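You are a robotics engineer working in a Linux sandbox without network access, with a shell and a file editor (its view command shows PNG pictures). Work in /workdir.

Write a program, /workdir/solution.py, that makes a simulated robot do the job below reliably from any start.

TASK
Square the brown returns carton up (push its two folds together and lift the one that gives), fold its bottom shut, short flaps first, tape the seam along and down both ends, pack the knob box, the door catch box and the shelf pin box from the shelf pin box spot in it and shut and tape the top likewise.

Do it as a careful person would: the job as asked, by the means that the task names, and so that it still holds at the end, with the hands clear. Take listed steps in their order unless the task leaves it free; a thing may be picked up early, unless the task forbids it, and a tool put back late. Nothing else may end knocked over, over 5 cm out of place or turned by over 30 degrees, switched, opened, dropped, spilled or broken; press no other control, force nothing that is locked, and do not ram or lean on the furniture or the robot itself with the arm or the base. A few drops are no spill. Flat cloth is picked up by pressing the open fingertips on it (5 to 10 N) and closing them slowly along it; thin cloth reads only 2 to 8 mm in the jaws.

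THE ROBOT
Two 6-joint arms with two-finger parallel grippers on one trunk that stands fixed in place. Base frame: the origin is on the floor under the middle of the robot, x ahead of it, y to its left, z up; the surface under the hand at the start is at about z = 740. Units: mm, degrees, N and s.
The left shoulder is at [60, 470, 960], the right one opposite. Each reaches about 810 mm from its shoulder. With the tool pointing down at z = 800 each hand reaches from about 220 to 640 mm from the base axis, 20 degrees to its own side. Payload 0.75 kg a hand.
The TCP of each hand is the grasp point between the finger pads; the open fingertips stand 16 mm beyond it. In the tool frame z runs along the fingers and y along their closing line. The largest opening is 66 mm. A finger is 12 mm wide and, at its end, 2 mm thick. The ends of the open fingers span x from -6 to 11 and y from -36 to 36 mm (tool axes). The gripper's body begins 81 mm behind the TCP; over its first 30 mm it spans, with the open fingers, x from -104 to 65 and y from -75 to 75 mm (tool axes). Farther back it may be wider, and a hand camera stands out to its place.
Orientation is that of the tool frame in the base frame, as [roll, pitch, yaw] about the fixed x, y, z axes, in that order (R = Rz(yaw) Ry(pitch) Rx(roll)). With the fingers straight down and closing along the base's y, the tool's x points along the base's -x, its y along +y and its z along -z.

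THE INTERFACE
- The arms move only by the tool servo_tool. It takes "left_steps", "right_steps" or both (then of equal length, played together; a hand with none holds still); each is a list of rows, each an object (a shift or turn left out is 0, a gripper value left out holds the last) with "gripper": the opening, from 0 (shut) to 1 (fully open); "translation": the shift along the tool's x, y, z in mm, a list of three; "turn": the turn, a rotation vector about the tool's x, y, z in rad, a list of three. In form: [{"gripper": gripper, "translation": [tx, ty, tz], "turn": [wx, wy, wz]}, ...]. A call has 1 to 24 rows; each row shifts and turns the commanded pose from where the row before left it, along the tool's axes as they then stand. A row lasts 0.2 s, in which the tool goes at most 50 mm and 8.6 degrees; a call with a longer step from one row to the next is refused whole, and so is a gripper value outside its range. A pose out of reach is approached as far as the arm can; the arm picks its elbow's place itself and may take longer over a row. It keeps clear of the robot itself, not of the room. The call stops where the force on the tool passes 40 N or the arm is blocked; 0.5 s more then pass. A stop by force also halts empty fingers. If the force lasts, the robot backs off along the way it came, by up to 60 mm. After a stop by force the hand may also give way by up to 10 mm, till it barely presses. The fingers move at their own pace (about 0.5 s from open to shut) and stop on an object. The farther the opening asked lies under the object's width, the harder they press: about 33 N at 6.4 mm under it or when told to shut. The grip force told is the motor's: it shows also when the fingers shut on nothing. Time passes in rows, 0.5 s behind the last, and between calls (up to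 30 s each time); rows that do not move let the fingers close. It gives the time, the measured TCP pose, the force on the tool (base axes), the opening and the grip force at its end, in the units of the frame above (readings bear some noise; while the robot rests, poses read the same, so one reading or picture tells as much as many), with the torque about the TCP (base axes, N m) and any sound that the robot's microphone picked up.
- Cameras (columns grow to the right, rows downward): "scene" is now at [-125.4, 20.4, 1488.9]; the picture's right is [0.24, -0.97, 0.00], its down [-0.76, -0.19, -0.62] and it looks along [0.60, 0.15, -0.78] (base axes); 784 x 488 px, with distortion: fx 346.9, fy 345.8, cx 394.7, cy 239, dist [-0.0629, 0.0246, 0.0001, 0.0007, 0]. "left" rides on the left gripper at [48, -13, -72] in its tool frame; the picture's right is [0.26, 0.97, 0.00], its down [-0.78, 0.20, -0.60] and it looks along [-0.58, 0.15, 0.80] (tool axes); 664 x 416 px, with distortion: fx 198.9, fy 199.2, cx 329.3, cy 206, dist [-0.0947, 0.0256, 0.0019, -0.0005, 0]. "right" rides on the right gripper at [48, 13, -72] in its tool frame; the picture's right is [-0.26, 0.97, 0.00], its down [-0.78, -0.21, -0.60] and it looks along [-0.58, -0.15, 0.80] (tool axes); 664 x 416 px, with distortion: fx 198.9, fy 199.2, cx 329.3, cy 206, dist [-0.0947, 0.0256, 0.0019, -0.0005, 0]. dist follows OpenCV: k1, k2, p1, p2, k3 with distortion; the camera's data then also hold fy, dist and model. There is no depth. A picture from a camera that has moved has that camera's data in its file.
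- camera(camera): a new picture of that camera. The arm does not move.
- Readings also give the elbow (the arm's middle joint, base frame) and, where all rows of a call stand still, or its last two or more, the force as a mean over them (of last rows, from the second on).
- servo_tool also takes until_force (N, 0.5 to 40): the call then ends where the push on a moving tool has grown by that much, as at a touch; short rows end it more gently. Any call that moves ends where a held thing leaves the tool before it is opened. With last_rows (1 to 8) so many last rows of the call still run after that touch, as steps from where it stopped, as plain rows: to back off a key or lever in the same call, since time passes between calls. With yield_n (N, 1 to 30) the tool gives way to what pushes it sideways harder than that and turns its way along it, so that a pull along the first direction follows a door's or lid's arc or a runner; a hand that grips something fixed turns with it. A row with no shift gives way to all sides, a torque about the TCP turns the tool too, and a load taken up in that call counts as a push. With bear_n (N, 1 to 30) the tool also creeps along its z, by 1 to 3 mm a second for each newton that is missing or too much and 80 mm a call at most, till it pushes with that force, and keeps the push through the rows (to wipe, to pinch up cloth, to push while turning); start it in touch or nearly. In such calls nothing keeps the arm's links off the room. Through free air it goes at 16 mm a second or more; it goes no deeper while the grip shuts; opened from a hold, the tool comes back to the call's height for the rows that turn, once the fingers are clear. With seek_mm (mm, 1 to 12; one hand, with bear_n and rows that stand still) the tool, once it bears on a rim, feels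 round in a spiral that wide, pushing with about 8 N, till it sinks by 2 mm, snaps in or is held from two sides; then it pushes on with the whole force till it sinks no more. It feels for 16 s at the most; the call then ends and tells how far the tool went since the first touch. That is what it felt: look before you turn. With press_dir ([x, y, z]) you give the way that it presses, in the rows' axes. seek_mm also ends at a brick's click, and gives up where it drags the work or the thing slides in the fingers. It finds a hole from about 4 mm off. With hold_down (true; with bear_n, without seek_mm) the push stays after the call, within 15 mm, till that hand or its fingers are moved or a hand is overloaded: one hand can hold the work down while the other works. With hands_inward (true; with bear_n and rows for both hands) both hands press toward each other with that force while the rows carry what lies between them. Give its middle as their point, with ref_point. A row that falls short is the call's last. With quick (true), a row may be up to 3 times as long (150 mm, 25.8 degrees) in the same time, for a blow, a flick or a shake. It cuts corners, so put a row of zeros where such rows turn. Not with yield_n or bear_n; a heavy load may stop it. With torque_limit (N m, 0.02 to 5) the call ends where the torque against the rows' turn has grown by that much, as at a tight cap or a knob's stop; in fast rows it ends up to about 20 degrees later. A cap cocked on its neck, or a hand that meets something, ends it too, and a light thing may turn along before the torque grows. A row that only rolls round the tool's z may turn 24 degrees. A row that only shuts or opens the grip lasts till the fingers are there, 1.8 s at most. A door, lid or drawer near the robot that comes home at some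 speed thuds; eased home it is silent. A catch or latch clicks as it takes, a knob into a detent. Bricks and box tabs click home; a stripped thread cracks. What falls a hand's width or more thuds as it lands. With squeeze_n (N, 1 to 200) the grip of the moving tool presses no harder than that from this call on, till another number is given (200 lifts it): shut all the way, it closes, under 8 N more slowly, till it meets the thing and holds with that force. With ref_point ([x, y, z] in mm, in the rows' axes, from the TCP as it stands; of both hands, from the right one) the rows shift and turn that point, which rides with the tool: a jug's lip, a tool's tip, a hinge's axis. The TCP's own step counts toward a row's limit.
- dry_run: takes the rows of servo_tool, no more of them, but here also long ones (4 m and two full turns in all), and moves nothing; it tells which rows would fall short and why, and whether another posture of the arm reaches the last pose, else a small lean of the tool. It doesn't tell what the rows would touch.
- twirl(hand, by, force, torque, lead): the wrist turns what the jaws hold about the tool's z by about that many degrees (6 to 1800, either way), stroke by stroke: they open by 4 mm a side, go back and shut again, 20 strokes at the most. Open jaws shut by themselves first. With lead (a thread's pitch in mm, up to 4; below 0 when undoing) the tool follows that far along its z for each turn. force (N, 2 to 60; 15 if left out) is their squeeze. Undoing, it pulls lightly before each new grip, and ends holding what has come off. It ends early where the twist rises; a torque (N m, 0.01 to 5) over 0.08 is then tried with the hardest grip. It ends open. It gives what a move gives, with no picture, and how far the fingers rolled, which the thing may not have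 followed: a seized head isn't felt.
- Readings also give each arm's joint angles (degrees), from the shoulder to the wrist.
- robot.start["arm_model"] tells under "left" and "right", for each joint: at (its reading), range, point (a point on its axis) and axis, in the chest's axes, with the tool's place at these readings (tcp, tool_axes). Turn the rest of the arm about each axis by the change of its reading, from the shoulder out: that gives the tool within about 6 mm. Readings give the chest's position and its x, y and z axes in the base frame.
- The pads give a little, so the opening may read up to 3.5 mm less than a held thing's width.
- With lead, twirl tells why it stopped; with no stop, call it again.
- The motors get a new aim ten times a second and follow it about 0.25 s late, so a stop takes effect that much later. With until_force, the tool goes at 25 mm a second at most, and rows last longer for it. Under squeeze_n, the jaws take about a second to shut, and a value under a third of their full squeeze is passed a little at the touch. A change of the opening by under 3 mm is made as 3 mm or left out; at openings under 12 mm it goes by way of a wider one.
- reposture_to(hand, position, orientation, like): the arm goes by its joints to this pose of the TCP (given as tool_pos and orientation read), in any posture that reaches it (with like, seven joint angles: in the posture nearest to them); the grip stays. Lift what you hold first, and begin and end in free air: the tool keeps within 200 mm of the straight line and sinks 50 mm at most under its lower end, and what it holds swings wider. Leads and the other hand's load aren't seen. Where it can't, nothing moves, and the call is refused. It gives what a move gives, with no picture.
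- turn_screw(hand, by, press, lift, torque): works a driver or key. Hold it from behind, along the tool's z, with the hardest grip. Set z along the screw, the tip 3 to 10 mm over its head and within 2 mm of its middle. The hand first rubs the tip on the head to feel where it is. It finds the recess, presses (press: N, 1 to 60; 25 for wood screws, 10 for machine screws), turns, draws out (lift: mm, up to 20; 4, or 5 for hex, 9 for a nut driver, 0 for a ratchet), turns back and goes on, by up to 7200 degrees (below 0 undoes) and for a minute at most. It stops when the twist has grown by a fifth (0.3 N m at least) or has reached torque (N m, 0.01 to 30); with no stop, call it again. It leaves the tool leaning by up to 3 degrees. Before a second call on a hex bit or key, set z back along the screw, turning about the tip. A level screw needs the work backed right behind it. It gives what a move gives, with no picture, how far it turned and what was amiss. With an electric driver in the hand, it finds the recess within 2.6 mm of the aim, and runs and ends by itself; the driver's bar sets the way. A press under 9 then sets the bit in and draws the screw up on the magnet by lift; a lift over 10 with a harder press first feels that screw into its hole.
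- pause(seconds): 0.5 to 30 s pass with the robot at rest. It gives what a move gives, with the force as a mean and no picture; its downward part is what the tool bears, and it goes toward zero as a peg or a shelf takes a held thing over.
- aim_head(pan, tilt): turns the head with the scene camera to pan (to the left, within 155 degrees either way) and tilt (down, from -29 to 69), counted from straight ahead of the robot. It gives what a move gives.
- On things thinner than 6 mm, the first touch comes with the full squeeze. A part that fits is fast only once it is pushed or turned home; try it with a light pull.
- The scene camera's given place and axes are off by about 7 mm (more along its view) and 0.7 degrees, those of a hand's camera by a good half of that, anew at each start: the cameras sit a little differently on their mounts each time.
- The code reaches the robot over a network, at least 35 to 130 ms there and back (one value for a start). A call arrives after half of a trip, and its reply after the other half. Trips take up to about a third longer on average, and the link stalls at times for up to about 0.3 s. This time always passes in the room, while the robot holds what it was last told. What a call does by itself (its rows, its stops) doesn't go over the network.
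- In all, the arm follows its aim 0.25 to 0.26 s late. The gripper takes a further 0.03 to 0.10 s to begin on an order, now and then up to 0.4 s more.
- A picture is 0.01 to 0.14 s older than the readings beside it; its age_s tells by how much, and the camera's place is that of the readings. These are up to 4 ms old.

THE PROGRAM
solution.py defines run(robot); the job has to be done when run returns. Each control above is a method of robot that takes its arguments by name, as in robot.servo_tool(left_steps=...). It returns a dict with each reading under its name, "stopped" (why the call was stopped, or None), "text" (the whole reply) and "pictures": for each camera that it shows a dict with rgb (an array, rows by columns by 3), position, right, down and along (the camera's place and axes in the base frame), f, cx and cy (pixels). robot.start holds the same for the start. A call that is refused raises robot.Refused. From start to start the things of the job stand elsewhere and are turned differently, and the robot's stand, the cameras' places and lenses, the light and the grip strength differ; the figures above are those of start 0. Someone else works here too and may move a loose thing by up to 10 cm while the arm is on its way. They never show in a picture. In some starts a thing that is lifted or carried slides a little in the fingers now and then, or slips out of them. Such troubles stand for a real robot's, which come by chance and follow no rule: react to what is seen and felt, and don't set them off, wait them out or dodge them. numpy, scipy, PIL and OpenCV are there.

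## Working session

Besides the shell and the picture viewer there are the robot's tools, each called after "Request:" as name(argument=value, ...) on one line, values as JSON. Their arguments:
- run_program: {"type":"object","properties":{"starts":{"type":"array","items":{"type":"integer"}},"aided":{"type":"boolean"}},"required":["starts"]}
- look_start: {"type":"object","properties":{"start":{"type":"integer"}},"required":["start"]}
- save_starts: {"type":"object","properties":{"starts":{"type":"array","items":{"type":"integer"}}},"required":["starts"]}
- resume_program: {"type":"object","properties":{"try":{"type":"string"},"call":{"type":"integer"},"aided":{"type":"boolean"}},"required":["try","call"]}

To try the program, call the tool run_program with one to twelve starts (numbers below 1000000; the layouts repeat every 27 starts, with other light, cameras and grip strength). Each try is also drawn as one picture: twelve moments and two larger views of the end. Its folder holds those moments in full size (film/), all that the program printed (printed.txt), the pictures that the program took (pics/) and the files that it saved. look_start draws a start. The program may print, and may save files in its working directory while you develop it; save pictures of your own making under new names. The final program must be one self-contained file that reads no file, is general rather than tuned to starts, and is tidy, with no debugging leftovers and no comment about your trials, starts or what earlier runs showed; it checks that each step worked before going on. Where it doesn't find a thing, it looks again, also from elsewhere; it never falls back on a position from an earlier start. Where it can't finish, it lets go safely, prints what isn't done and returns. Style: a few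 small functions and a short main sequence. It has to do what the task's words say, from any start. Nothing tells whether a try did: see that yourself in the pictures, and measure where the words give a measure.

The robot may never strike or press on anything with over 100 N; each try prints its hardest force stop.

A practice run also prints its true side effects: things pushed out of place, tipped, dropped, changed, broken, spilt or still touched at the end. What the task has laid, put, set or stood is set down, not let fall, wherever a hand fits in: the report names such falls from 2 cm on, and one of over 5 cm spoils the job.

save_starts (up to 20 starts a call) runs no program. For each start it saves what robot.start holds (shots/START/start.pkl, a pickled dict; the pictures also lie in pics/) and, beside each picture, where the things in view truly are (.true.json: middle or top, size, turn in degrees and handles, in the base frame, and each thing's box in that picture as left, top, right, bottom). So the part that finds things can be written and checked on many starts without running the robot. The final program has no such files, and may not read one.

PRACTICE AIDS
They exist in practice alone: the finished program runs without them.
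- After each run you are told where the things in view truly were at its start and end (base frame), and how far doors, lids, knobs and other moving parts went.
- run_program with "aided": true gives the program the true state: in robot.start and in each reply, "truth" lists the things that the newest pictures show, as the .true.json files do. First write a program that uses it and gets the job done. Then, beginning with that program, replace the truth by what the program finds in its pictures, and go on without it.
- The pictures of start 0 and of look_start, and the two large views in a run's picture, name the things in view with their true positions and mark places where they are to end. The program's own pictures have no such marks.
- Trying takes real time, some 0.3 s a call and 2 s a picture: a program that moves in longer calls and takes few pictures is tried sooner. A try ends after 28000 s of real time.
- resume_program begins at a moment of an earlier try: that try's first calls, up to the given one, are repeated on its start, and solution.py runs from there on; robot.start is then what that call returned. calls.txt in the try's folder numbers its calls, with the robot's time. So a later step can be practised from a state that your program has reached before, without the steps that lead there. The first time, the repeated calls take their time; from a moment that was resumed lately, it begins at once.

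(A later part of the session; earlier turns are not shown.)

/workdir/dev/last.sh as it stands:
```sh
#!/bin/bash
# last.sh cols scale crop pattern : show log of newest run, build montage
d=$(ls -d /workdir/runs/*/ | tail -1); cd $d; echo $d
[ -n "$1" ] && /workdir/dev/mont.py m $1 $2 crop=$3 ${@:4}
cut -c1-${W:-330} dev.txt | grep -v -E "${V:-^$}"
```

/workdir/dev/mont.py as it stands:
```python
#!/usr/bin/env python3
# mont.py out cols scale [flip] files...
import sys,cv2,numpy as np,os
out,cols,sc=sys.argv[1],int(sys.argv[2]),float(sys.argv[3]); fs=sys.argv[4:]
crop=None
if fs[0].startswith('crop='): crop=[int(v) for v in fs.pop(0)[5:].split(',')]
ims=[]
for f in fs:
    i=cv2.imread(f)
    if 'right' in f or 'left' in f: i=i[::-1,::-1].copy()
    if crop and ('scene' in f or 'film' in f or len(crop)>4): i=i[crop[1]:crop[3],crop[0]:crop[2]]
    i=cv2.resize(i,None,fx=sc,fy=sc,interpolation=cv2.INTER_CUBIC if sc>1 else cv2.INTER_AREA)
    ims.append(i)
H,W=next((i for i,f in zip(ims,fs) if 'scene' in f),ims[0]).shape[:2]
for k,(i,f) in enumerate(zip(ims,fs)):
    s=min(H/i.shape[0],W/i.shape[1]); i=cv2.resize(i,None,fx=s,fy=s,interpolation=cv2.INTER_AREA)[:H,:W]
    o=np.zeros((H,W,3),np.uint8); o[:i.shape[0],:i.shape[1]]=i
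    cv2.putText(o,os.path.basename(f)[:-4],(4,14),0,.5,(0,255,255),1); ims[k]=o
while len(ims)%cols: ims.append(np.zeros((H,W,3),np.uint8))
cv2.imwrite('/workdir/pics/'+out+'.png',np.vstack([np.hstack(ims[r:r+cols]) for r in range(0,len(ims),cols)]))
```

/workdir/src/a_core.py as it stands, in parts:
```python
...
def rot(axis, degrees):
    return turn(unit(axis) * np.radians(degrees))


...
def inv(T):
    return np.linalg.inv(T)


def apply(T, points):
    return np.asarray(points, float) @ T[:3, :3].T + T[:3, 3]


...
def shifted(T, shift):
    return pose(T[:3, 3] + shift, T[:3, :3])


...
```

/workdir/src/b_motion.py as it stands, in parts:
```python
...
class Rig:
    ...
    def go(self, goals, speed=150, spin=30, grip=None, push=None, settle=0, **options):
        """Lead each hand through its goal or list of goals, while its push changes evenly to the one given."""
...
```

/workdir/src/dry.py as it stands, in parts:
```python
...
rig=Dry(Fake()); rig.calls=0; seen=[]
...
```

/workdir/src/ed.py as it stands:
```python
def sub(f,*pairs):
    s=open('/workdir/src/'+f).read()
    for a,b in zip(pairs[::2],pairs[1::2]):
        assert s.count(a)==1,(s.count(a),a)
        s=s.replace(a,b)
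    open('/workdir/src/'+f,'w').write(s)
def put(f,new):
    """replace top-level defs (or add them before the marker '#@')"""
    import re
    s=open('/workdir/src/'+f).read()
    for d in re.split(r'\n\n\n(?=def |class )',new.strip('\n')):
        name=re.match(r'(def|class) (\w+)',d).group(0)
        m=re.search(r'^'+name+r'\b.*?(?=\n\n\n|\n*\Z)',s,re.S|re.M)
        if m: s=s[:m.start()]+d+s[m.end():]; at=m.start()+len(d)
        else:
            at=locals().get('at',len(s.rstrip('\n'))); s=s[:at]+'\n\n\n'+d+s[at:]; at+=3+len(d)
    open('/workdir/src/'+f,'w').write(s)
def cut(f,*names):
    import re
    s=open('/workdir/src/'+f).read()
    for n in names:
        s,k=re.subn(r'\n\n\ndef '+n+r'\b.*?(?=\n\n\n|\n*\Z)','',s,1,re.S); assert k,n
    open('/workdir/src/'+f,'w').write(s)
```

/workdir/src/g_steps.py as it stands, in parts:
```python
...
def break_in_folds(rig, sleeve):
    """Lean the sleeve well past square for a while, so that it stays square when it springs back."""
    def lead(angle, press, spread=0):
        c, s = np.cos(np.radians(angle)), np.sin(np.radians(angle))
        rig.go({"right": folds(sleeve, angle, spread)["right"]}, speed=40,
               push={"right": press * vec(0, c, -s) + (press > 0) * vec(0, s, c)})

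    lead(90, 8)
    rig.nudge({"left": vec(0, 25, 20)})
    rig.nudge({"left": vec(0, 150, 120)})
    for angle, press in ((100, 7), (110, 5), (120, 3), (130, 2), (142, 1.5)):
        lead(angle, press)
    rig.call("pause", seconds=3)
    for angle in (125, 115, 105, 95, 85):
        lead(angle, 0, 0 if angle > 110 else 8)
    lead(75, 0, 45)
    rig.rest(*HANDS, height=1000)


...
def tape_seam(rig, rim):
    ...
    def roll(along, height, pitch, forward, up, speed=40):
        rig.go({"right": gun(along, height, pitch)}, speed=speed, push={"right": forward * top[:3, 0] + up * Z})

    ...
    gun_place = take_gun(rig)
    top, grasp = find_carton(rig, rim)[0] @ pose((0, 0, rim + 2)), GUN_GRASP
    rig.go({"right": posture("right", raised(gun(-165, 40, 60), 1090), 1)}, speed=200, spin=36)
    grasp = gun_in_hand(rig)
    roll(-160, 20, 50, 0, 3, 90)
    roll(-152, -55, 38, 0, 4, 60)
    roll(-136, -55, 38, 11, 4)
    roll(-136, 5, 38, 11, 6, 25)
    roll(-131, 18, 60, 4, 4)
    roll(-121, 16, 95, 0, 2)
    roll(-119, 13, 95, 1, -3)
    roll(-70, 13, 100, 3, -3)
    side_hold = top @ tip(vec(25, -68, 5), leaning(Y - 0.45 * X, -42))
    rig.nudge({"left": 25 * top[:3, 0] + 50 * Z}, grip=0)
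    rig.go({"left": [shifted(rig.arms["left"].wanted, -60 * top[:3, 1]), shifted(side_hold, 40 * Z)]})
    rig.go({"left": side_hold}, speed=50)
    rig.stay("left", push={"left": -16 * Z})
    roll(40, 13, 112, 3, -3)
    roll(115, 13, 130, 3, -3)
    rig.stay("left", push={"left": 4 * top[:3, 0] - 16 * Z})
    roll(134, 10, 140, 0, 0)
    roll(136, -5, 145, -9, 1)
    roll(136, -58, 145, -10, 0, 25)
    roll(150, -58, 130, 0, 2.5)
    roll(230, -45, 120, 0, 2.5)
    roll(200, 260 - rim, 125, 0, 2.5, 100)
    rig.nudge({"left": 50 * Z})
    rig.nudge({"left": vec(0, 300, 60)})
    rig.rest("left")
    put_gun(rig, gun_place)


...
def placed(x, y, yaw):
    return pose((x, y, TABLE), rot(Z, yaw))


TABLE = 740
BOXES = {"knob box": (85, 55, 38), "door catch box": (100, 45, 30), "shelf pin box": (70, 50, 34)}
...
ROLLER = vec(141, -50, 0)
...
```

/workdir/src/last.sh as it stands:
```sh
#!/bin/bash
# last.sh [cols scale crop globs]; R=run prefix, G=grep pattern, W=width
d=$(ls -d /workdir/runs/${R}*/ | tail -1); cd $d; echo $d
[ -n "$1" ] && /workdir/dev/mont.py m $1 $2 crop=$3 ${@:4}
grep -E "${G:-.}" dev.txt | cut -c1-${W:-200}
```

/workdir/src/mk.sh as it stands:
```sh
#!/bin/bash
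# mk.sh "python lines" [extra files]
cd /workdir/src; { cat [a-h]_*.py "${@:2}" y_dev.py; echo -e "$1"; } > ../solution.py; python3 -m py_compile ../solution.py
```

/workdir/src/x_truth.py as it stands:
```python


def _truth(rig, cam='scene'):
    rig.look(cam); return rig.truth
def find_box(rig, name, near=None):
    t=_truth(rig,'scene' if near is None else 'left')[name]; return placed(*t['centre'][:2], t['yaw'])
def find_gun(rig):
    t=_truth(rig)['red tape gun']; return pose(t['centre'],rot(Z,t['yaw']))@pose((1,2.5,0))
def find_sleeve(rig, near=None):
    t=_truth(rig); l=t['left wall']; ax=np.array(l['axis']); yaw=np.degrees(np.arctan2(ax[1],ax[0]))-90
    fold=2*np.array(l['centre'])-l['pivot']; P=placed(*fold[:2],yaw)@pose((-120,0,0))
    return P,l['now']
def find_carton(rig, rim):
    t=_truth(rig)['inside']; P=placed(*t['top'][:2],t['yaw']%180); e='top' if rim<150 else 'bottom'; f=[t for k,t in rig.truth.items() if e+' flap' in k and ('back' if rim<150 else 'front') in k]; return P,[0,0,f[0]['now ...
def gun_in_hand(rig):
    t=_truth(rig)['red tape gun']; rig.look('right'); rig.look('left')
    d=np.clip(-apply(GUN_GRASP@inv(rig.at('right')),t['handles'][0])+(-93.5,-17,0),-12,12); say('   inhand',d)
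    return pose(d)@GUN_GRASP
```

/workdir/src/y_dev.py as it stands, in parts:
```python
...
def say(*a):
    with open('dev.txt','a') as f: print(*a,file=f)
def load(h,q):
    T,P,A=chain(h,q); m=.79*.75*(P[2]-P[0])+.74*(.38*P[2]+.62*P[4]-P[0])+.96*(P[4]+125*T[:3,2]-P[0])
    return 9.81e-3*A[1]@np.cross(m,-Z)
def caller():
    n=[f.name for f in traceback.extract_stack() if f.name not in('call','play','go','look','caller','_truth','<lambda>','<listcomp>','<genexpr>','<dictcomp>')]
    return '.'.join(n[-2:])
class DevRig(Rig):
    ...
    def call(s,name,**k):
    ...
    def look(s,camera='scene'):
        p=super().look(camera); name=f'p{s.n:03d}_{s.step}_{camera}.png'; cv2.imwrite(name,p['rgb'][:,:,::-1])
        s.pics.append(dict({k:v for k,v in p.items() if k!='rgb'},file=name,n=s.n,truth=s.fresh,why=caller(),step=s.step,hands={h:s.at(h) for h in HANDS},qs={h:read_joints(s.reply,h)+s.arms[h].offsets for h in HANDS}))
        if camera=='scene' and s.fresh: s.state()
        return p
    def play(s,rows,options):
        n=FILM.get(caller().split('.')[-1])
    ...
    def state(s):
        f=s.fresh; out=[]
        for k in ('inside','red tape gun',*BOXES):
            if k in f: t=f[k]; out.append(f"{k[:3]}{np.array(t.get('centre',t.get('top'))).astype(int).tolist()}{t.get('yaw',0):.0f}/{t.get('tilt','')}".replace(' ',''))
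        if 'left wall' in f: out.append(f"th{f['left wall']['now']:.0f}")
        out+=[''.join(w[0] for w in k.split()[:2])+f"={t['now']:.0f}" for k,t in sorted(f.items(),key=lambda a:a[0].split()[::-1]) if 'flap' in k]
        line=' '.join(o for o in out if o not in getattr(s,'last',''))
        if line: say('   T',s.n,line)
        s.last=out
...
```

View /workdir/pics/m.png

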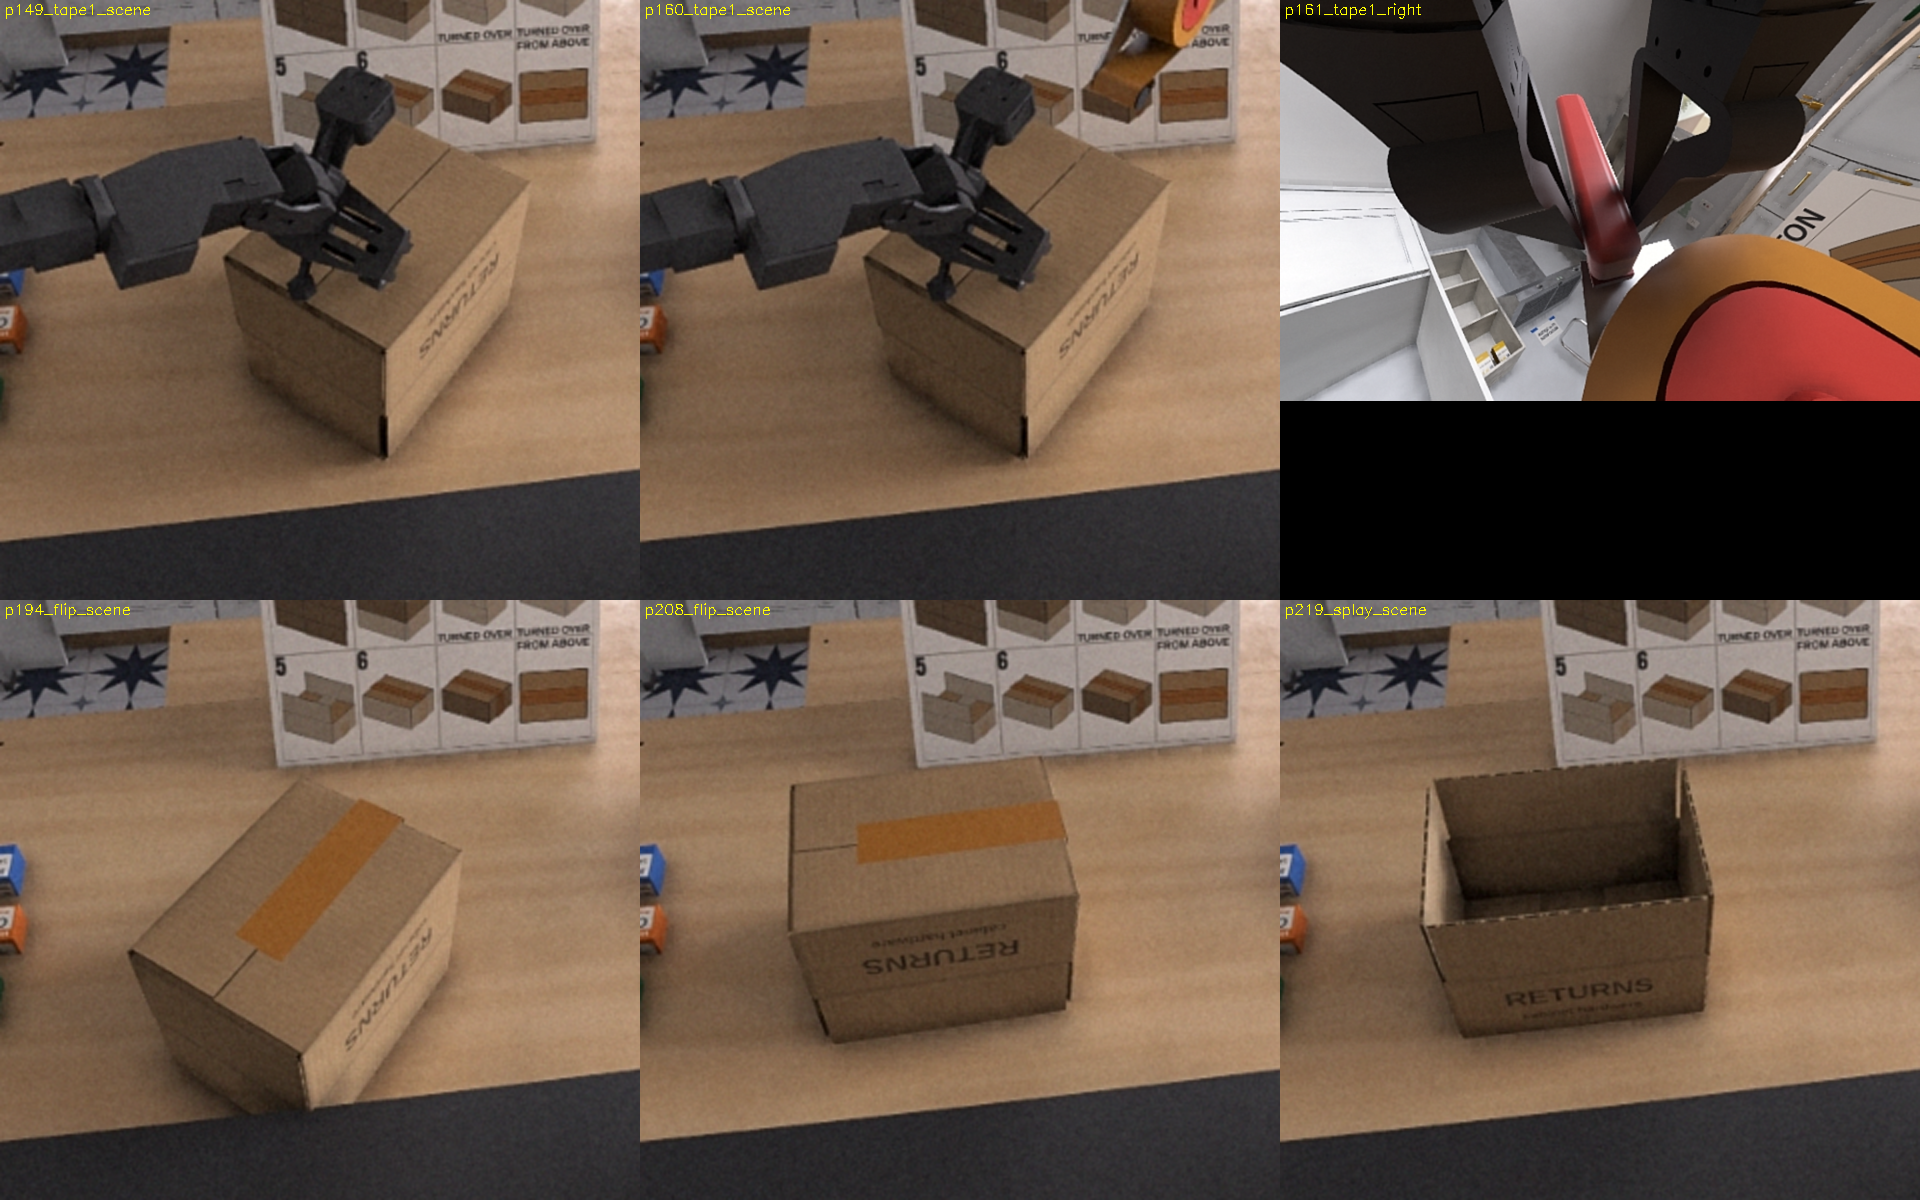

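```bash
cd /workdir/runs; ls -d 03*; grep -l "f150" 03*/dev.txt; cat $(grep -l "f150" 03*/dev.txt | tail -1) | cut -c1-210 | head -70; grep -n "def stepper" -A22 ../dev/*.py | cut -d- -f3- | head -40
```

```text
030_start25
031_start25
032_start25
033_start25
034_start25
035_start25
036_start25
037_start25
038_start25
039_start25
036_start25/dev.txt
038_start25/dev.txt
   T s insid[401, -79, 921] (-42.0, None)  left [311, 1, 876] 88.6  back [461, -17, 876] 91.4  red t[613, -275, 1066] (139.0, 89) [[637.0, -296.0, 1155.0]] bb=90 fb=90 lb=90 rb=91 ft=1 lt=0
#148 t253.6 off r p[ 635 -296  964] e[ 1.4 -1.5  4.1] a[-0.2 -0.8 -0.1] F[-10   0   0] g21.8 q[  3  36  97 -57 -61  91] L8.9
#149 t255.1 press r p[ 618 -276  953] e[-3.5  7.6 -2.6] a[-1.7 -1.8  1. ] F[ 16  -5 -10] g22.3 q[  6  36 101 -54 -61  86] L8.7
#150 t258.1 up r p[ 618 -269 1013] e[-5.3 15.3 -0.5] a[-2.2 -2.   2. ] F[  4  -4 -12] g22.9 q[  6  28  99 -59 -56  95] L8.5
    !! 150  {'heard': 'rip'}
#151 t261.0 edge r p[ 581 -241 1081] e[-4.3  9.8 -4.9] a[-0.5  0.1  1.6] F[10  1 -9] g22.3 q[ 11  16 104 -60 -49  78] L7.7
#152 t265.2 on r p[ 488 -162 1116] e[  3.2  -0.9 -11.9] a[-2.8 -0.8  0. ] F[14  1 -7] g22.6 q[ 28   2 115 -42 -33  28] L6.4
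    !! 152  {'heard': 'rip'}
#153 t267.2 top r p[ 443 -123 1134] e[-2.6  4.3 -0.8] a[-0.4  0.4  0.5] F[ 9  4 -1] g21.8 q[ 38  -2 117 -26 -28  12] L6.0
    !! 153  {'heard': 'rip'}
#154 t267.9  l p[365 -53 948] e[-0.3 -2.4 -0.6] a[-0.2 -0.4 -0.4] F[-4  4  6] g65.0 q[ 64  31  74 -18  45  28] L9.3
#155 t269.4  l p[347 -34 997] e[ 0.1 -0.  -1.6] a[-0.   0.1 -0.2] F[  6 -12   1] g0.0 q[ 65  24  76 -17  50  27] L8.7
#156 t272.3  l p[433  -4 989] e[1.2 0.8 1.7] a[-0.1 -0.2  0.3] F[-13  10  -3] g0.0 q[ 40  40  53  40  74 -78] L9.8
#157 t273.7  l p[434  -4 948] e[2.7 0.6 1.2] a[-0.2 -0.2  0.4] F[ 2 -2  4] g0.0 q[ 40  42  58  42  69 -83] L9.9
#158 t274.9  l p[433  -4 947] e[ 1.5 -0.   0.1] a[-0.6  0.1  0.4] F[ 6 -3 21] g0.0 q[ 40  42  59  43  69 -83] L9.9
   T side insid[399, -81, 921] (-42.0, None)  left [310, -1, 876] 88.6  back [460, -19, 876] 91.4  red t[471, -142, 1088] (-44.0, 90) [[448.0, -120.0, 1178.0]] bb=90 fb=90 lb=90 rb=91 ft=2 lt=0
#160 t279.5 a r p[ 327  -20 1129] e[-3.8  4.6  0.1] a[-0.4 -0.8  0.7] F[-2 -8  2] g21.8 q[ 66   0 116  33 -32 -53] L6.2
    !! 160  {'heard': 'rip, rip, rip'}
#161 t283.5 b r p[ 226   63 1106] e[-6.7  2.7 -0.5] a[-1.  -1.2  0.9] F[ 0 -9  2] g21.8 q[ 85  11 106  56 -45 -90] L7.3
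    !! 161  {'heard': 'rip, rip'}
   T b insid[399, -81, 921] (-42.0, None)  left [310, -1, 876] 88.6  back [460, -19, 876] 91.4  red t[273, 34, 1080] (-41.0, 90) [[217.0, 83.0, 1139.0]] bb=90 fb=90 lb=90 rb=91 ft=2 lt=0
#163 t286.4 c r p[ 179  107 1054] e[-0.2  0.5 -5.5] a[ 0.   1.5 -0. ] F[  1 -10  -3] g21.8 q[  92   23   98   61  -53 -108] L8.3
#164 t288.7 d r p[ 166  124 1002] e[ 8.2 -1.6 -0.3] a[ 2.   2.6 -1.2] F[-2 -5  0] g21.8 q[  94   32   95   59  -58 -116] L8.9
    !! 164  {'heard': 'rip'}
#165 t291.5 e r p[165 122 941] e[ 8.1 -3.6 -8.2] a[ 0.8  2.4 -1.3] F[-4  3  0] g22.0 q[  94   39   96   56  -62 -109] L9.0
    !! 165  {'heard': 'rip'}
   T e insid[399, -81, 921] (-42.0, None)  left [310, -1, 876] 88.7  back [460, -19, 876] 91.3  red t[216, 88, 942] (-44.0, 89) [[147.0, 152.0, 957.0]] bb=90 fb=90 lb=90 ft=2 lt=0
#167 t293.5 f150 r p[187 106 982] e[  9.8  -2.4 -10.2] a[-0.2  1.  -1.6] F[ -1  10 -10] g22.0 q[ 91  32 100  55 -59 -98] L8.6
#168 t295.1 f140 r p[ 204   91 1006] e[ 9.9 -1.9 -9.1] a[-0.3  1.3 -1.5] F[ 1 11 -9] g22.0 q[ 89  26 104  54 -56 -88] L8.3
#169 t296.6 f130 r p[ 219   75 1029] e[ 6.8 -1.6 -6.3] a[-0.1  1.2 -1.2] F[-1 12 -8] g22.0 q[ 87  21 107  52 -54 -78] L7.9
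#170 t298.0 f120 r p[ 236   59 1049] e[ 3.4 -0.5 -1.7] a[ 0.5  1.3 -0.6] F[-3 12 -5] g22.0 q[ 84  17 110  50 -51 -67] L7.5
#171 t299.0 g r p[ 231   60 1047] e[ 0.6 -0.5 -1.6] a[ 0.3  1.3 -0.1] F[ 0 -6  0] g22.0 q[ 84  17 110  50 -51 -67] L7.5
#172 t300.1 h r p[ 216   77 1047] e[ 0.9  1.6 -1.6] a[ 0.3  0.7 -0.1] F[ -1 -10  -2] g22.0 q[ 87  19 106  53 -52 -70] L7.8
#173 t301.5 h r p[ 193   96 1049] e[-0.   0.9 -0.3] a[0.7 0.7 0.2] F[  0 -10  -2] g22.0 q[ 90  22 102  56 -53 -73] L8.1
#174 t302.9 h r p[ 170  115 1049] e[-0.6  0.3  0.1] a[ 0.6  0.8 -0.1] F[  2 -10  -2] g22.0 q[ 93  25  96  61 -54 -78] L8.5
    !! 174  {'heard': 'snap'}
   T h insid[399, -81, 921] (-42.0, None)  left [310, -1, 876] 88.7  back [460, -19, 876] 91.3  red t[210, 91, 1013] (-43.0, 90) [[169.0, 129.0, 1090.0]] bb=90 fb=90 lb=90 rb=91 ft=2 lt=0
#176 t304.7 i r p[ 178  112 1157] e[ 0.4  4.9 -5.2] a[-0.   1.1  0.1] F[-1  2 -9] g22.0 q[  92   17   87   76  -47 -110] L8.1
#177 t305.5  l p[434  -4 948] e[ 2.3 -0.   1.2] a[-0.8  0.2  0.5] F[-10   7   0] g0.0 q[ 40  42  58  43  69 -83] L9.9
#178 t308.6  l p[ 383  295 1049] e[ 1.3 -0.5  1.5] a[ 0.1 -0.1 -0. ] F[ 9 -2  2] g65.5 q[   8    3   99   41   89 -108] L5.6
#182 t328.3 back r p[ 386 -623  997] e[ 0.5 -1.  -1.9] a[-0.4  0.7 -0.7] F[-7  8 -5] g21.8 q[-42  27  81  33 114 133] L7.5
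   inhand [ 5.3 -3.8  9.2] [ 5.8 -2.7  5.4]
#183 t330.9  r p[ 385 -622  803] e[-0.9 -0.6 -0.4] a[-0.4  1.1 -0.6] F[-8  6 -1] g21.8 q[-42  46  88  29  92 118] L8.0
#184 t335.9  r p[ 376 -572  775] e[-1.5  0.7 -3.4] a[0.1 0.5 0. ] F[ 8 -3 -7] g21.8 q[-18  21 124  -2  34 153] L6.0
#185 t337.4  r p[ 376 -572  777] e[-0.8  0.3 -1.1] a[-0.1  0.   0. ] F[ 7 -3 -5] g65.8 q[-18  20 125  -2  34 153] L6.0
#186 t339.4  r p[ 380 -572  980] e[ 2.6 -0.1  1.5] a[-0.1 -0.2  0.2] F[ 1 -1 -5] g65.8 q[-18  -2 108  -2  72 152] L5.1
   T put insid[414, -85, 921] (-44.0, None)  left [327, -2, 876] 88.7  back [477, -25, 876] 91.3  red t[425, -550, 769] (9.0, 0) [[335.0, -582.0, 769.0]] bb=90 fb=90 lb=90 lt=0
#188 t341.4 jump r p[ 560 -216  950] e[0.1 0.7 1.3] a[-0.  -0.2  0.2] F[-12  -3   1] g65.8 q[  9  39  71  60  74 124] L9.3
   T far insid[414, -85, 921] (-44.0, None)  left [327, -2, 876] 88.7  right[503, -171, 876] 88.7  back [477, -25, 876] 91.3  bb=90 fb=90 lb=90 rb=91 bt=0 ft=1 rt=0
../dev/s25.py:65:def stepper(g,cams=('left',)):
    C=carton(g); s,v=C[:3,:2].T; top=C[:3,3]+53*Z
    def step(tag,a,z,psi,fs,fz,pic=1,lat=0,yaw=0,speed=40,**k):
        FIX=np.eye(4) if type(g.robot).__name__=='Fake' else pose(np.clip(-apply(GRASP@inv(g.seen_at),g.truth['red tape gun']['handles'][0])+(-93.5,-17,0),-12,12))
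        r=g.go(right=gun_at(top+a*s+z*Z+lat*v,rot(Z,yaw)@s,psi)@FIX@GRASP,speed=speed,push={'right':fs*s+fz*Z},tag=tag,**k)
        if pic: snap(g,tag,*cams)
        if r['stopped']: raise Exception('stop')
        return r.get('heard')
    return step
def JP(h,*Q):
    Q=[np.array(q,float) for q in Q]; out=[]
    for a,b in zip(Q,Q[1:]): out+=[chain(h,b)[0]] if a[4]*b[4]<0 else jpath(h,a,b)
    return out
def put_gun(g,G):
    T=G@GRASP; P=G@pose((141,-62,-29)); R=[P@pose(axes=rot(X,a))@inv(P)@T for a in range(55,-1,-5)]
    up=postures('right',shifted(R[0],200*Z))[0]
    g.go(right=JP('right',g.arm['right'].q,(50,-10,100,0,-20,-10),(-10,-5,100,0,-20,100),(-10,-5,100,0,-3.5,100),(-10,-5,100,0,3.5,100),(-10,-5,100,0,20,100),(-10,0,100,60,20,120),(-25,10,90,75,70,130),up),spin=38,speed=220,tag='back'); inhand(g)
    g.go(right=shifted(R[0],5*Z),speed=100); g.go(right=R[1:],spin=20,push={'right':0*Z}); g.go(right=T,grip=1,settle=3); g.go(right=shifted(T,200*Z)); snap(g,'put')
```

```bash
cd /workdir/runs/046*; python3 -c "
import pickle
L=pickle.load(open('log.pkl','rb'))
for n,name,k,r in L:
    if n in (165,): print(r)
P=pickle.load(open('pics.pkl','rb'))
for p in P:
    if p['n'] in (160,219):
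        for k,t in p['truth'].items(): print(p['n'],k,{a:b for a,b in t.items() if a not in ('name','box','pixels')})
" | cut -c1-260 | grep -v "box\b" | head -50
```

```text
{'stopped': None, 't': 305.9, 'left_tool_pos': [369.6, -50.3, 944.0], 'left_orientation': [177.2, 34.5, 134.0], 'left_wrist_force': [-0.4, -1.3, 20.4], 'left_ft_torque': [-0.04, -0.1, -0.03], 'left_grip_width': 65.0, 'left_gripper_force': 0.1, 'left_joint angl
160 carton {'centre': [349.0, -146.0, 876.0], 'size': [240.0, 101.0, 4.0], 'yaw': -42.0, 'tilt': 90, 'foot_top_z': [826.0, 927.0]}
160 inside {'top': [408.0, -81.0, 921.0], 'size': [228.0, 158.0], 'yaw': -42.0}
160 left bottom flap {'centre': [350.0, -29.0, 923.0], 'handles': [[394.0, -33.0, 923.0]], 'moves': 'turns', 'axis': [0.68, 0.74, 0.0], 'pivot': [318.0, 0.0, 923.0], 'now': 90.2, 'shut_open': [90.0, 0.0]}
160 front bottom flap {'centre': [378.0, -114.0, 927.0], 'handles': [[373.0, -62.0, 927.0]], 'moves': 'turns', 'axis': [-0.74, 0.67, 0.0], 'pivot': [349.0, -146.0, 927.0], 'now': 90.3, 'shut_open': [90.0, 0.0]}
160 red tape gun {'centre': [617.0, -268.0, 1065.0], 'size': [307.0, 125.0, 58.0], 'yaw': 137.0, 'tilt': 91, 'foot_top_z': [901.0, 1230.0], 'handles': [[640.0, -290.0, 1155.0]]}
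160 back bottom flap {'centre': [438.0, -50.0, 927.0], 'handles': [[444.0, -102.0, 927.0]], 'moves': 'turns', 'axis': [0.74, -0.67, 0.0], 'pivot': [467.0, -18.0, 927.0], 'now': 90.3, 'shut_open': [90.0, 0.0]}
160 left wall {'centre': [318.0, 0.0, 876.0], 'moves': 'turns', 'axis': [0.0, 0.0, 1.0], 'pivot': [377.0, 61.0, 876.0], 'now': 89.5, 'shut_open': [90.0, 0.0]}
160 back wall {'centre': [467.0, -18.0, 876.0], 'moves': 'turns', 'axis': [0.0, 0.0, 1.0], 'pivot': [555.0, -100.0, 876.0], 'now': 90.5, 'shut_open': [90.0, 0.0]}
160 right bottom flap {'centre': [467.0, -134.0, 923.0], 'handles': [[423.0, -131.0, 923.0]], 'moves': 'turns', 'axis': [-0.68, -0.74, 0.0], 'pivot': [498.0, -164.0, 923.0], 'now': 90.2, 'shut_open': [90.0, 0.0]}
160 left top flap {'centre': [318.0, 0.0, 787.0], 'handles': [[318.0, 0.0, 752.0]], 'moves': 'turns', 'axis': [-0.68, -0.74, 0.0], 'pivot': [318.0, 0.0, 830.0], 'now': -0.0, 'shut_open': [90.0, 0.0]}
160 right wall {'centre': [499.0, -164.0, 876.0], 'moves': 'turns', 'axis': [0.0, 0.0, 1.0], 'pivot': [440.0, -225.0, 876.0], 'now': 89.5, 'shut_open': [90.0, 0.0]}
160 front top flap {'centre': [349.0, -146.0, 783.0], 'handles': [[349.0, -146.0, 748.0]], 'moves': 'turns', 'axis': [0.74, -0.67, 0.0], 'pivot': [349.0, -146.0, 826.0], 'now': -0.1, 'shut_open': [90.0, 0.0]}
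160 back top flap {'centre': [466.0, -19.0, 783.0], 'handles': [[466.0, -19.0, 748.0]], 'moves': 'turns', 'axis': [-0.74, 0.67, 0.0], 'pivot': [467.0, -18.0, 826.0], 'now': 1.3, 'shut_open': [90.0, 0.0]}
219 carton {'centre': [483.0, 12.0, 792.0], 'size': [240.0, 101.0, 4.0], 'yaw': -89.0, 'tilt': 90, 'foot_top_z': [742.0, 843.0]}
219 red tape gun {'centre': [429.0, -544.0, 769.0], 'size': [307.0, 125.0, 58.0], 'yaw': 10.0, 'tilt': 0, 'foot_top_z': [740.0, 798.0], 'handles': [[340.0, -577.0, 769.0]]}
219 left top flap {'centre': [395.0, 133.0, 882.0], 'handles': [[395.0, 133.0, 917.0]], 'moves': 'turns', 'axis': [1.0, 0.02, 0.0], 'pivot': [395.0, 133.0, 839.0], 'now': -0.0, 'shut_open': [90.0, 0.0]}
219 left wall {'centre': [395.0, 133.0, 792.0], 'moves': 'turns', 'axis': [0.0, 0.0, -1.0], 'pivot': [310.0, 129.0, 792.0], 'now': 89.5, 'shut_open': [90.0, 0.0]}
```

```bash
cd /workdir/src; cat > /tmp/e.py <<'E'
from ed import *
sub('g_steps.py','''    roll(-131, 18, 60, 4, 4)
    roll(-121, 16, 95, 0, 2)
    roll(-119, 13, 95, 1, -3)
    roll(-70, 13, 100, 3, -3)
''','''    roll(-136, 30, 50, 0, 3)
    roll(-108, 30, 100, 0, 2.5)
    roll(-108, 13, 100, 0, -7)
    roll(-70, 13, 100, 2, -7)
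''','''    roll(40, 13, 112, 3, -3)
    roll(115, 13, 130, 3, -3)
''','''    roll(40, 13, 100, 2, -7)
    roll(112, 13, 105, 2, -7)
''','''    roll(134, 10, 140, 0, 0)
    roll(136, -5, 145, -9, 1)
    roll(136, -58, 145, -10, 0, 25)
''','''    roll(128, 13, 110, 2, -2)
    roll(145, 10, 150, 0, 2.5)
    roll(145, -3, 152, 0, 2.5)
    roll(136, -3, 152, -10, 2)
    roll(136, -58, 152, -10, 0, 25)
''','''    rig.call("pause", seconds=3)
    rig.go(by_hand''','''    rig.call("pause", seconds=10)
    rig.go(by_hand''')
put('x_truth.py','')  if 0 else None
s=open('x_truth.py').read()
a=s.index('def find_carton'); b=s.index('def gun_in_hand')
s=s[:a]+'''def true_carton(t):
    f,l=t['carton'],t['left wall']; P=placed(*f['centre'][:2],f['yaw']%180); n=P[:3,1]
    return shifted(P,n*87*np.sign(n@(l['centre']-P[:3,3])))
def find_carton(rig, rim):
    P=true_carton(_truth(rig)); e='top' if rim<150 else 'bottom'; f=[t for k,t in rig.truth.items() if e+' flap' in k and ('back' if rim<150 else 'front') in k]; return P,[0,0,f[0]['now'],0]
def true_roller(t):
    g=t['red tape gun']; P=true_carton(t); c,h=apply(inv(P),[g['centre'],g['handles'][0]]); d=c-h
    psi=np.arctan2(-d[2],d[0])-np.arctan2(17,93.5); R=rot(Y,np.degrees(psi))@rot(X,-90); r=c+R@ROLLER; r[1]+=d[1]*1.5
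    return r-(0,0,t['carton']['centre'][2]+53-TABLE),round(np.degrees(psi))
'''+s[b:]
open('x_truth.py','w').write(s)
sub('y_dev.py',"        if camera=='scene' and s.fresh: s.state()\n","        if camera=='scene' and s.fresh: s.state()\n        if 'roll' in caller() and 'red tape gun' in s.fresh and 'true_roller' in globals(): say('      roller',*true_roller(s.truth))\n",
"for k in ('inside','red tape gun',*BOXES):","for k in ('carton','red tape gun',*BOXES):")
E
python3 -c "import sys; sys.path.insert(0,'.'); exec(open('/tmp/e.py').read())"; ./mk.sh "RESUME=('046','tape1'); FILM={'roll':24}" x_truth.py; ./dry.py | grep -E "tape|TROU"
```

```text
tape c46: room 9.6 (r take_gun) q5 3.5 (r take_gun) leaflet 652.7 (r roll) 
tape c46: room 9.6 (r take_gun) q5 3.5 (r take_gun) jump 14.3 (l tape_seam) leaflet 652.7 (r roll) platf 839.2 (r roll) 
```

Request:
resume_program(try="046", call=143, aided=true)

```text
refused: try: one of 035_start25, 036_start25, 037_start25, 038_start25, 039_start25, 040_start25, 041_start25, 042_start25, 043_start25, 044_start25, 045_start25, 046_start25
```

Request:
resume_program(try="046_start25", call=143, aided=true)

```text
start 25: the program ran to its end; ended at 487 s after 112 calls; force stops 0; side effects: none; picture: runs/047_start25/film.png
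truly, at the start (base frame, mm): knob box middle [308.0, 162.0, 759.0], turned 34.0 degrees; brown returns carton inside top [365.0, -105.0, 828.0], turned -90.0 degrees; door catch box middle [406.0, 102.0, 755.0], turned 98.0 degrees; shelf pin box middle [520.0, 120.0, 757.0], turned -81.0 degrees; brown returns carton back wall middle [410.0, -275.0, 752.0], turned to 178.0 degrees (shut 90.0, open 0.0); brown returns carton back bottom flap middle [316.0, -275.0, 752.0], turned to 0.0 degrees (shut 90.0, open 0.0); brown returns carton back top flap middle [504.0, -275.0, 752.0], turned to 0.0 degrees (shut 90.0, open 0.0); brown returns carton left wall middle [410.0, -70.0, 749.0], turned to 2.0 degrees (shut 90.0, open 0.0); brown returns carton front bottom flap middle [316.0, -105.0, 742.0], turned to 0.0 degrees (shut 90.0, open 0.0); brown returns carton front top flap middle [504.0, -105.0, 742.0], turned to 0.0 degrees (shut 90.0, open 0.0); brown returns carton left bottom flap middle [320.0, -70.0, 749.0], turned to 0.0 degrees (shut 90.0, open 0.0); brown returns carton left top flap middle [500.0, -70.0, 749.0], turned to 0.0 degrees (shut 90.0, open 0.0); red tape gun middle [420.0, -550.0, 769.0], turned 10.0 degrees; carton leaflet middle [780.0, -190.0, 873.0], turned -90.0 degrees
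truly, at the end (base frame, mm): brown returns carton middle [479.0, -1.0, 792.0], turned -94.0 degrees; knob box middle [367.0, 362.0, 759.0], turned 90.0 degrees; brown returns carton inside top [393.0, 4.0, 748.0], turned -94.0 degrees; door catch box middle [453.0, 356.0, 755.0], turned 90.0 degrees; shelf pin box middle [537.0, 355.0, 757.0], turned -90.0 degrees; brown returns carton left wall middle [401.0, 126.0, 792.0], turned to 89.6 degrees (shut 90.0, open 0.0); brown returns carton left top flap middle [401.0, 126.0, 882.0], turned to -0.0 degrees (shut 90.0, open 0.0); brown returns carton left bottom flap middle [398.0, 82.0, 746.0], turned to 89.9 degrees (shut 90.0, open 0.0); red tape gun middle [419.0, -547.0, 769.0], turned 10.0 degrees; brown returns carton back wall middle [306.0, 9.0, 792.0], turned to 90.4 degrees (shut 90.0, open 0.0); brown returns carton back bottom flap middle [349.0, 7.0, 742.0], turned to 90.2 degrees (shut 90.0, open 0.0); brown returns carton back top flap middle [282.0, 11.0, 879.0], turned to -34.2 degrees (shut 90.0, open 0.0); brown returns carton front bottom flap middle [436.0, 1.0, 742.0], turned to 90.2 degrees (shut 90.0, open 0.0); brown returns carton front top flap middle [502.0, -3.0, 880.0], turned to -31.8 degrees (shut 90.0, open 0.0); brown returns carton right bottom flap middle [387.0, -74.0, 746.0], turned to 89.9 degrees (shut 90.0, open 0.0)
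truly, parts that move: brown returns carton back wall turns from 90 (shut) to 0 (open) degrees: 178 at the start, 89.8 to 178 on the way, 90.4 at the end; brown returns carton back bottom flap turns from 90 (shut) to 0 (open) degrees: 0 at the start, 0 to 90.3 on the way, 90.2 at the end; brown returns carton back top flap turns from 90 (shut) to 0 (open) degrees: 0 at the start, -60.7 to 1.1 on the way, -34.2 at the end; brown returns carton left wall turns from 90 (shut) to 0 (open) degrees: 2 at the start, 2 to 90.2 on the way, 89.6 at the end; brown returns carton front bottom flap turns from 90 (shut) to 0 (open) degrees: 0 at the start, 0 to 90.3 on the way, 90.2 at the end; brown returns carton front top flap turns from 90 (shut) to 0 (open) degrees: 0 at the start, -56.8 to 2.3 on the way, -31.8 at the end; brown returns carton left bottom flap turns from 90 (shut) to 0 (open) degrees: 0 at the start, 0 to 143.1 on the way, 89.9 at the end; brown returns carton left top flap turns from 90 (shut) to 0 (open) degrees: 0 at the start, 0 to 0 on the way, -0 at the end
EXC
```

```bash
cd /workdir/src; R=047 W=130 G='\.roll|roller|!!|T |inhand|==|EXC' ./last.sh | sed 's/tape_seam.//; s/ q\[.*//'; tail -8 ../runs/047*/dev.txt | cut -c1-250; ls ../runs/047*/p*.png | xargs -n1 basename | tr '\n' ' '
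```

```text
/workdir/runs/047_start25/
== tape1 at call 143 cpu 0
   T 144 car[348,-148,876]-42/90
   T 149 car[349,-147,876]-42/90 th90 bb=90 fb=90 lb=90 rb=90 bt=1 ft=0 lt=-0 rt=0
   T 158 car[349,-146,876]-42/90 red[602,-511,1268]82/103
   T 160 red[615,-267,1065]139/90
   inhand [-2.1 -3.3  0.8]
#163 t302 roll r p[628 -292 1078] e[0 1 2] a1 F[0 0 -1] g21.8
   T 164 red[622,-275,1029]139/90
      roller [-161.1    1.9   22.7] 51
#165 t305 roll r p[638 -303 969] e[0 0 2] a1 F[-9 -1 -1] g21.8
   T 166 red[627,-280,925]138/90
      roller [-155.3    1.   -54.2] 39
#167 t306 roll r p[623 -282 963] e[-4 10 -4] a3 F[16 -4 -9] g22.6
   T 168 red[612,-262,916]139/90
      roller [-137.7    0.4  -76.6] 45
#169 t309 roll r p[621 -276 1028] e[-6 16 0] a4 F[4 -3 -12] g22.9
    !! 169  {'heard': 'rip'}
   T 170 red[612,-257,979]140/90
      roller [-137.6   -3.   -20.1] 47
#171 t312 roll r p[610 -276 1078] e[0 1 -7] a1 F[13 1 -7] g22.9
   T 172 red[607,-262,1026]139/89
      roller [-149.3    1.8    7.7] 56
#173 t317 roll r p[479 -158 1148] e[1 0 -3] a1 F[10 5 -4] g21.8
   T 174 red[506,-171,1100]-42/90
      roller [-109.2   -0.    23.4] 100
#175 t318 roll r p[478 -158 1137] e[-1 1 2] a0 F[0 -1 13] g21.8
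    !! 175  {'heard': 'rip'}
   T 176 car[350,-146,876]-42/90 red[504,-171,1088]-42/90 ft=-0
      roller [-107.4    3.1   11.3] 100
#177 t320 roll r p[448 -132 1136] e[-2 1 2] a1 F[7 4 4] g21.8
    !! 177  {'heard': 'rip'}
   T 178 red[474,-145,1089]-44/90
      roller [-69.3   2.8  12. ] 101
#183 t331 roll r p[368 -58 1136] e[-1 1 1] a0 F[-2 -6 8] g21.8
    !! 183  {'heard': 'rip, rip'}
   T 184 car[345,-141,876]-43/90 red[393,-71,1089]-41/90 ft=1
      roller [34.8  1.7 12.1] 101
#185 t334 roll r p[301 3 1134] e[-2 3 0] a2 F[1 -4 8] g21.8
    !! 185  {'heard': 'rip, rip'}
   T 186 red[330,-13,1090]-41/90
      roller [104.8   1.7  11.5] 107
#188 t337 roll r p[274 26 1122] e[-4 4 -9] a2 F[-1 -9 -3] g21.8
   T 189 red[303,8,1081]-46/88
      roller [132.8   7.    2.4] 109
#190 t341 roll r p[182 109 1061] e[0 0 1] a2 F[1 -10 -3] g21.8
   T 191 red[226,78,1050]-42/90
      roller [143.1   5.2   4.1] 148
#192 t343 roll r p[178 112 1044] e[-1 1 3] a2 F[1 2 -1] g21.8
   T 193 red[222,82,1035]-42/90
      roller [145.    4.   -7.9] 150
#194 t344 roll r p[198 102 1036] e[13 -4 -5] a3 F[-3 13 -8] g22.9
    !! 194  {'heard': 'rip'}
   T 195 red[242,70,1021]-44/89 rb=90
      roller [134.    5.3 -30.9] 144
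#196 t346 roll r p[200 98 980] e[15 -7 -6] a4 F[-3 4 1] g22.9
   T 197 red[243,67,964]-45/89
      roller [134.3   6.8 -90. ] 143
#198 t349 roll r p[214 78 1029] e[-2 0 -7] a1 F[-1 11 -8] g22.9
   T 199 red[252,53,997]-43/89
      roller [165.4   7.7 -77.5] 123
#200 t351 roll r p[175 113 1063] e[-3 1 0] a1 F[0 -10 -3] g22.9
    !! 200  {'heard': 'snap'}
   T 201 red[209,92,1024]-43/89
      roller [249.5   7.8 -54.3] 113
#202 t353 roll r p[189 104 1171] e[0 2 -4] a1 F[-1 2 -9] g22.9
   T 203 red[225,81,1135]-43/89
      roller [217.7   6.4  57.9] 118
== flip at call 213 cpu 2
   T 214 car[344,-138,876]-43/90 red[419,-547,769]10/0
   T 221 car[305,-14,876]-82/90 th90 lb=90
   T 228 car[308,-1,876]-86/90 lt=-0
== splay at call 238 cpu 2
   T 239 car[483,9,792]-90/90
== pack at call 246 cpu 2
   T 247 car[479,-1,792]-94/90
EXC Trouble('the knob box is not in the hand') [('run', 773), ('DO', 779), ('pack', 648), ('pick_box', 380)]
   T 255 kno[367,362,759]90/0 bb=90 fb=90 lb=90 rb=90 bt=-34 ft=-32
   T 247 car[479,-1,792]-94/90
#249 t477 pick_box.come_down l p[367 363 849] e[-2 -1 -1] a0 F[2 0 4] g65.8 q[12 7 126 17 46 -92] L5.2
#250 t478 pick_box.come_down l p[366 363 820] e[-3 -1 -1] a0 F[2 1 5] g65.8 q[12 12 128 19 41 -95] L5.4
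#252 t479 pack.pick_box l p[381 361 791] e[12 -2 15] a4 F[0 4 26] g66.1 q[12 17 128 23 32 -101] L5.7
#253 t486 pick_box.stay l p[383 361 791] e[14 -2 15] a4 F[0 4 28] g59.7 q[12 17 128 23 32 -101] L5.7
#254 t487 pick_box.nudge l p[369 360 822] e[0 -3 1] a0 F[2 1 -5] g25.2 q[12 12 127 18 41 -95] L5.4
EXC Trouble('the knob box is not in the hand') [('run', 773), ('DO', 779), ('pack', 648), ('pick_box', 380)]
   T 255 kno[367,362,759]90/0 bb=90 fb=90 lb=90 rb=90 bt=-34 ft=-32
p144_tape1_scene.png p149_tape1_scene.png p158_tape1_scene.png p160_tape1_scene.png p161_tape1_right.png p162_tape1_left.png p164_tape1_scene.png p166_tape1_scene.png p168_tape1_scene.png p170_tape1_scene.png p172_tape1_scene.png p174_tape1_scene.png p176_tape1_scene.png p178_tape1_scene.png p184_tape1_scene.png p186_tape1_scene.png p189_tape1_scene.png p191_tape1_scene.png p193_tape1_scene.png p195_tape1_scene.png p197_tape1_scene.png p199_tape1_scene.png p201_tape1_scene.png p203_tape1_scene.png p214_flip_scene.png p221_flip_scene.png p228_flip_scene.png p239_splay_scene.png p247_pack_scene.png p248_pack_scene.png p251_pack_left.png p255_exc_scene.png 
```

```bash
cd /workdir/src; R=047 G=zzz ./last.sh 3 1.6 200,100,520,400 p178* p203* p214* p228* p251* p255*
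```

```text
/workdir/runs/047_start25/
```

View /workdir/pics/m.png

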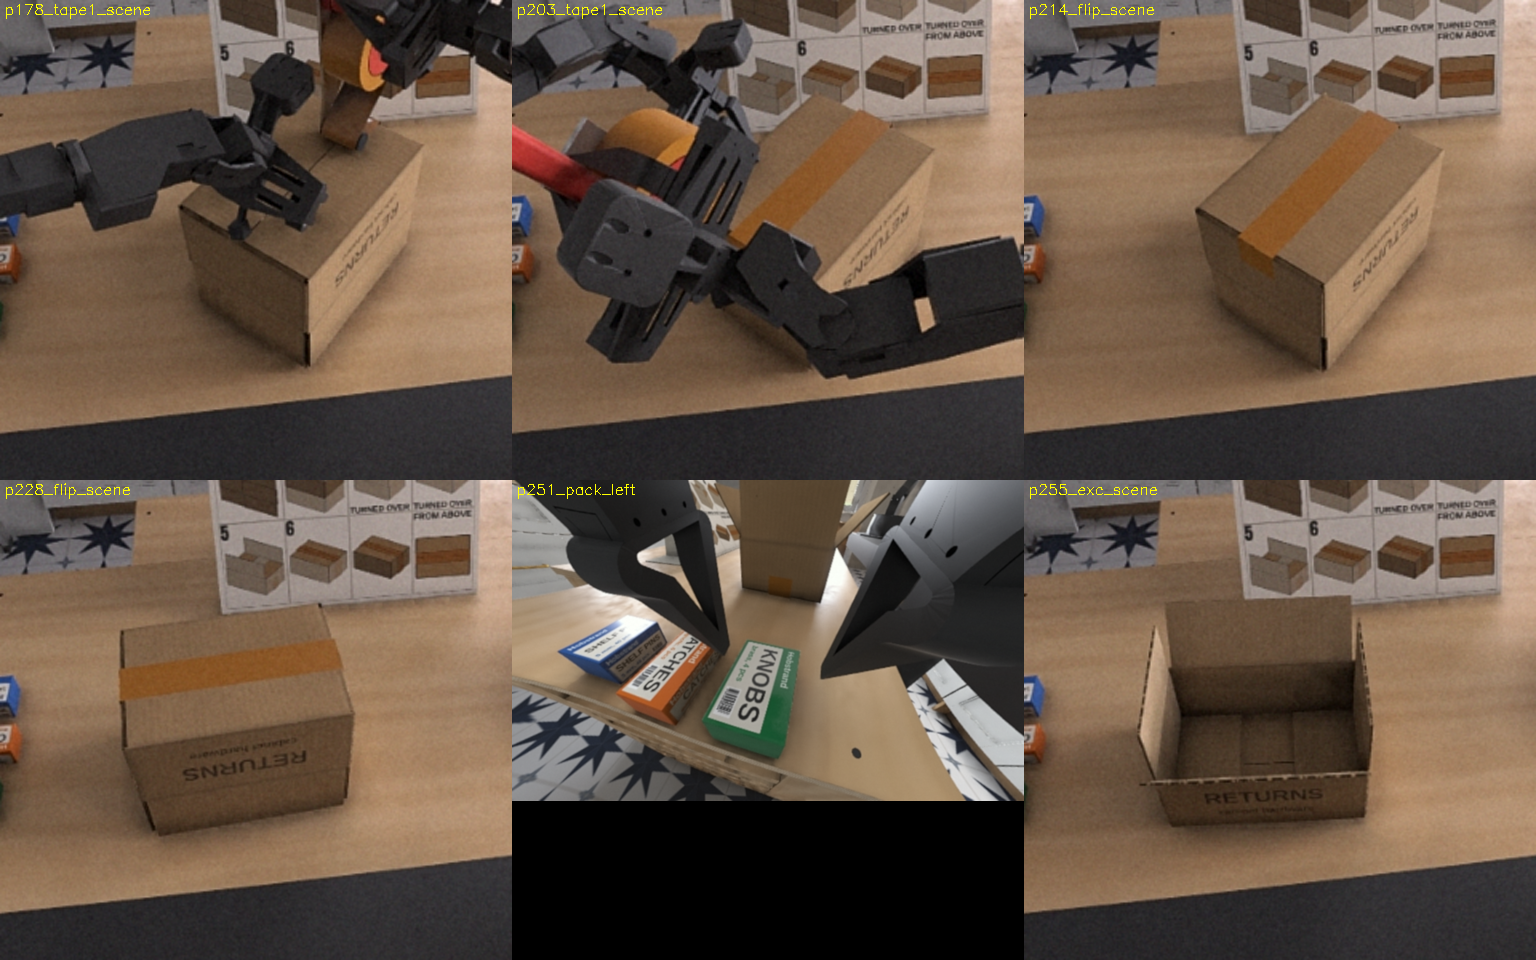

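```bash
cd /workdir/runs; ls 038*/*.png | tr '\n' ' '; python3 ../dev/mont.py m 3 3 crop=300,140,480,340 047*/p214* $(ls 038*/*far*scene*.png | head -1) $(ls 038*/*far*right*.png | head -1)
```

```text
038_start25/film.png 038_start25/p147_s_scene.png 038_start25/p159_side_scene.png 038_start25/p162_b_scene.png 038_start25/p166_e_scene.png 038_start25/p175_h_scene.png 038_start25/p187_put_scene.png 038_start25/p189_far_right.png 038_start25/p190_far_scene.png 
```

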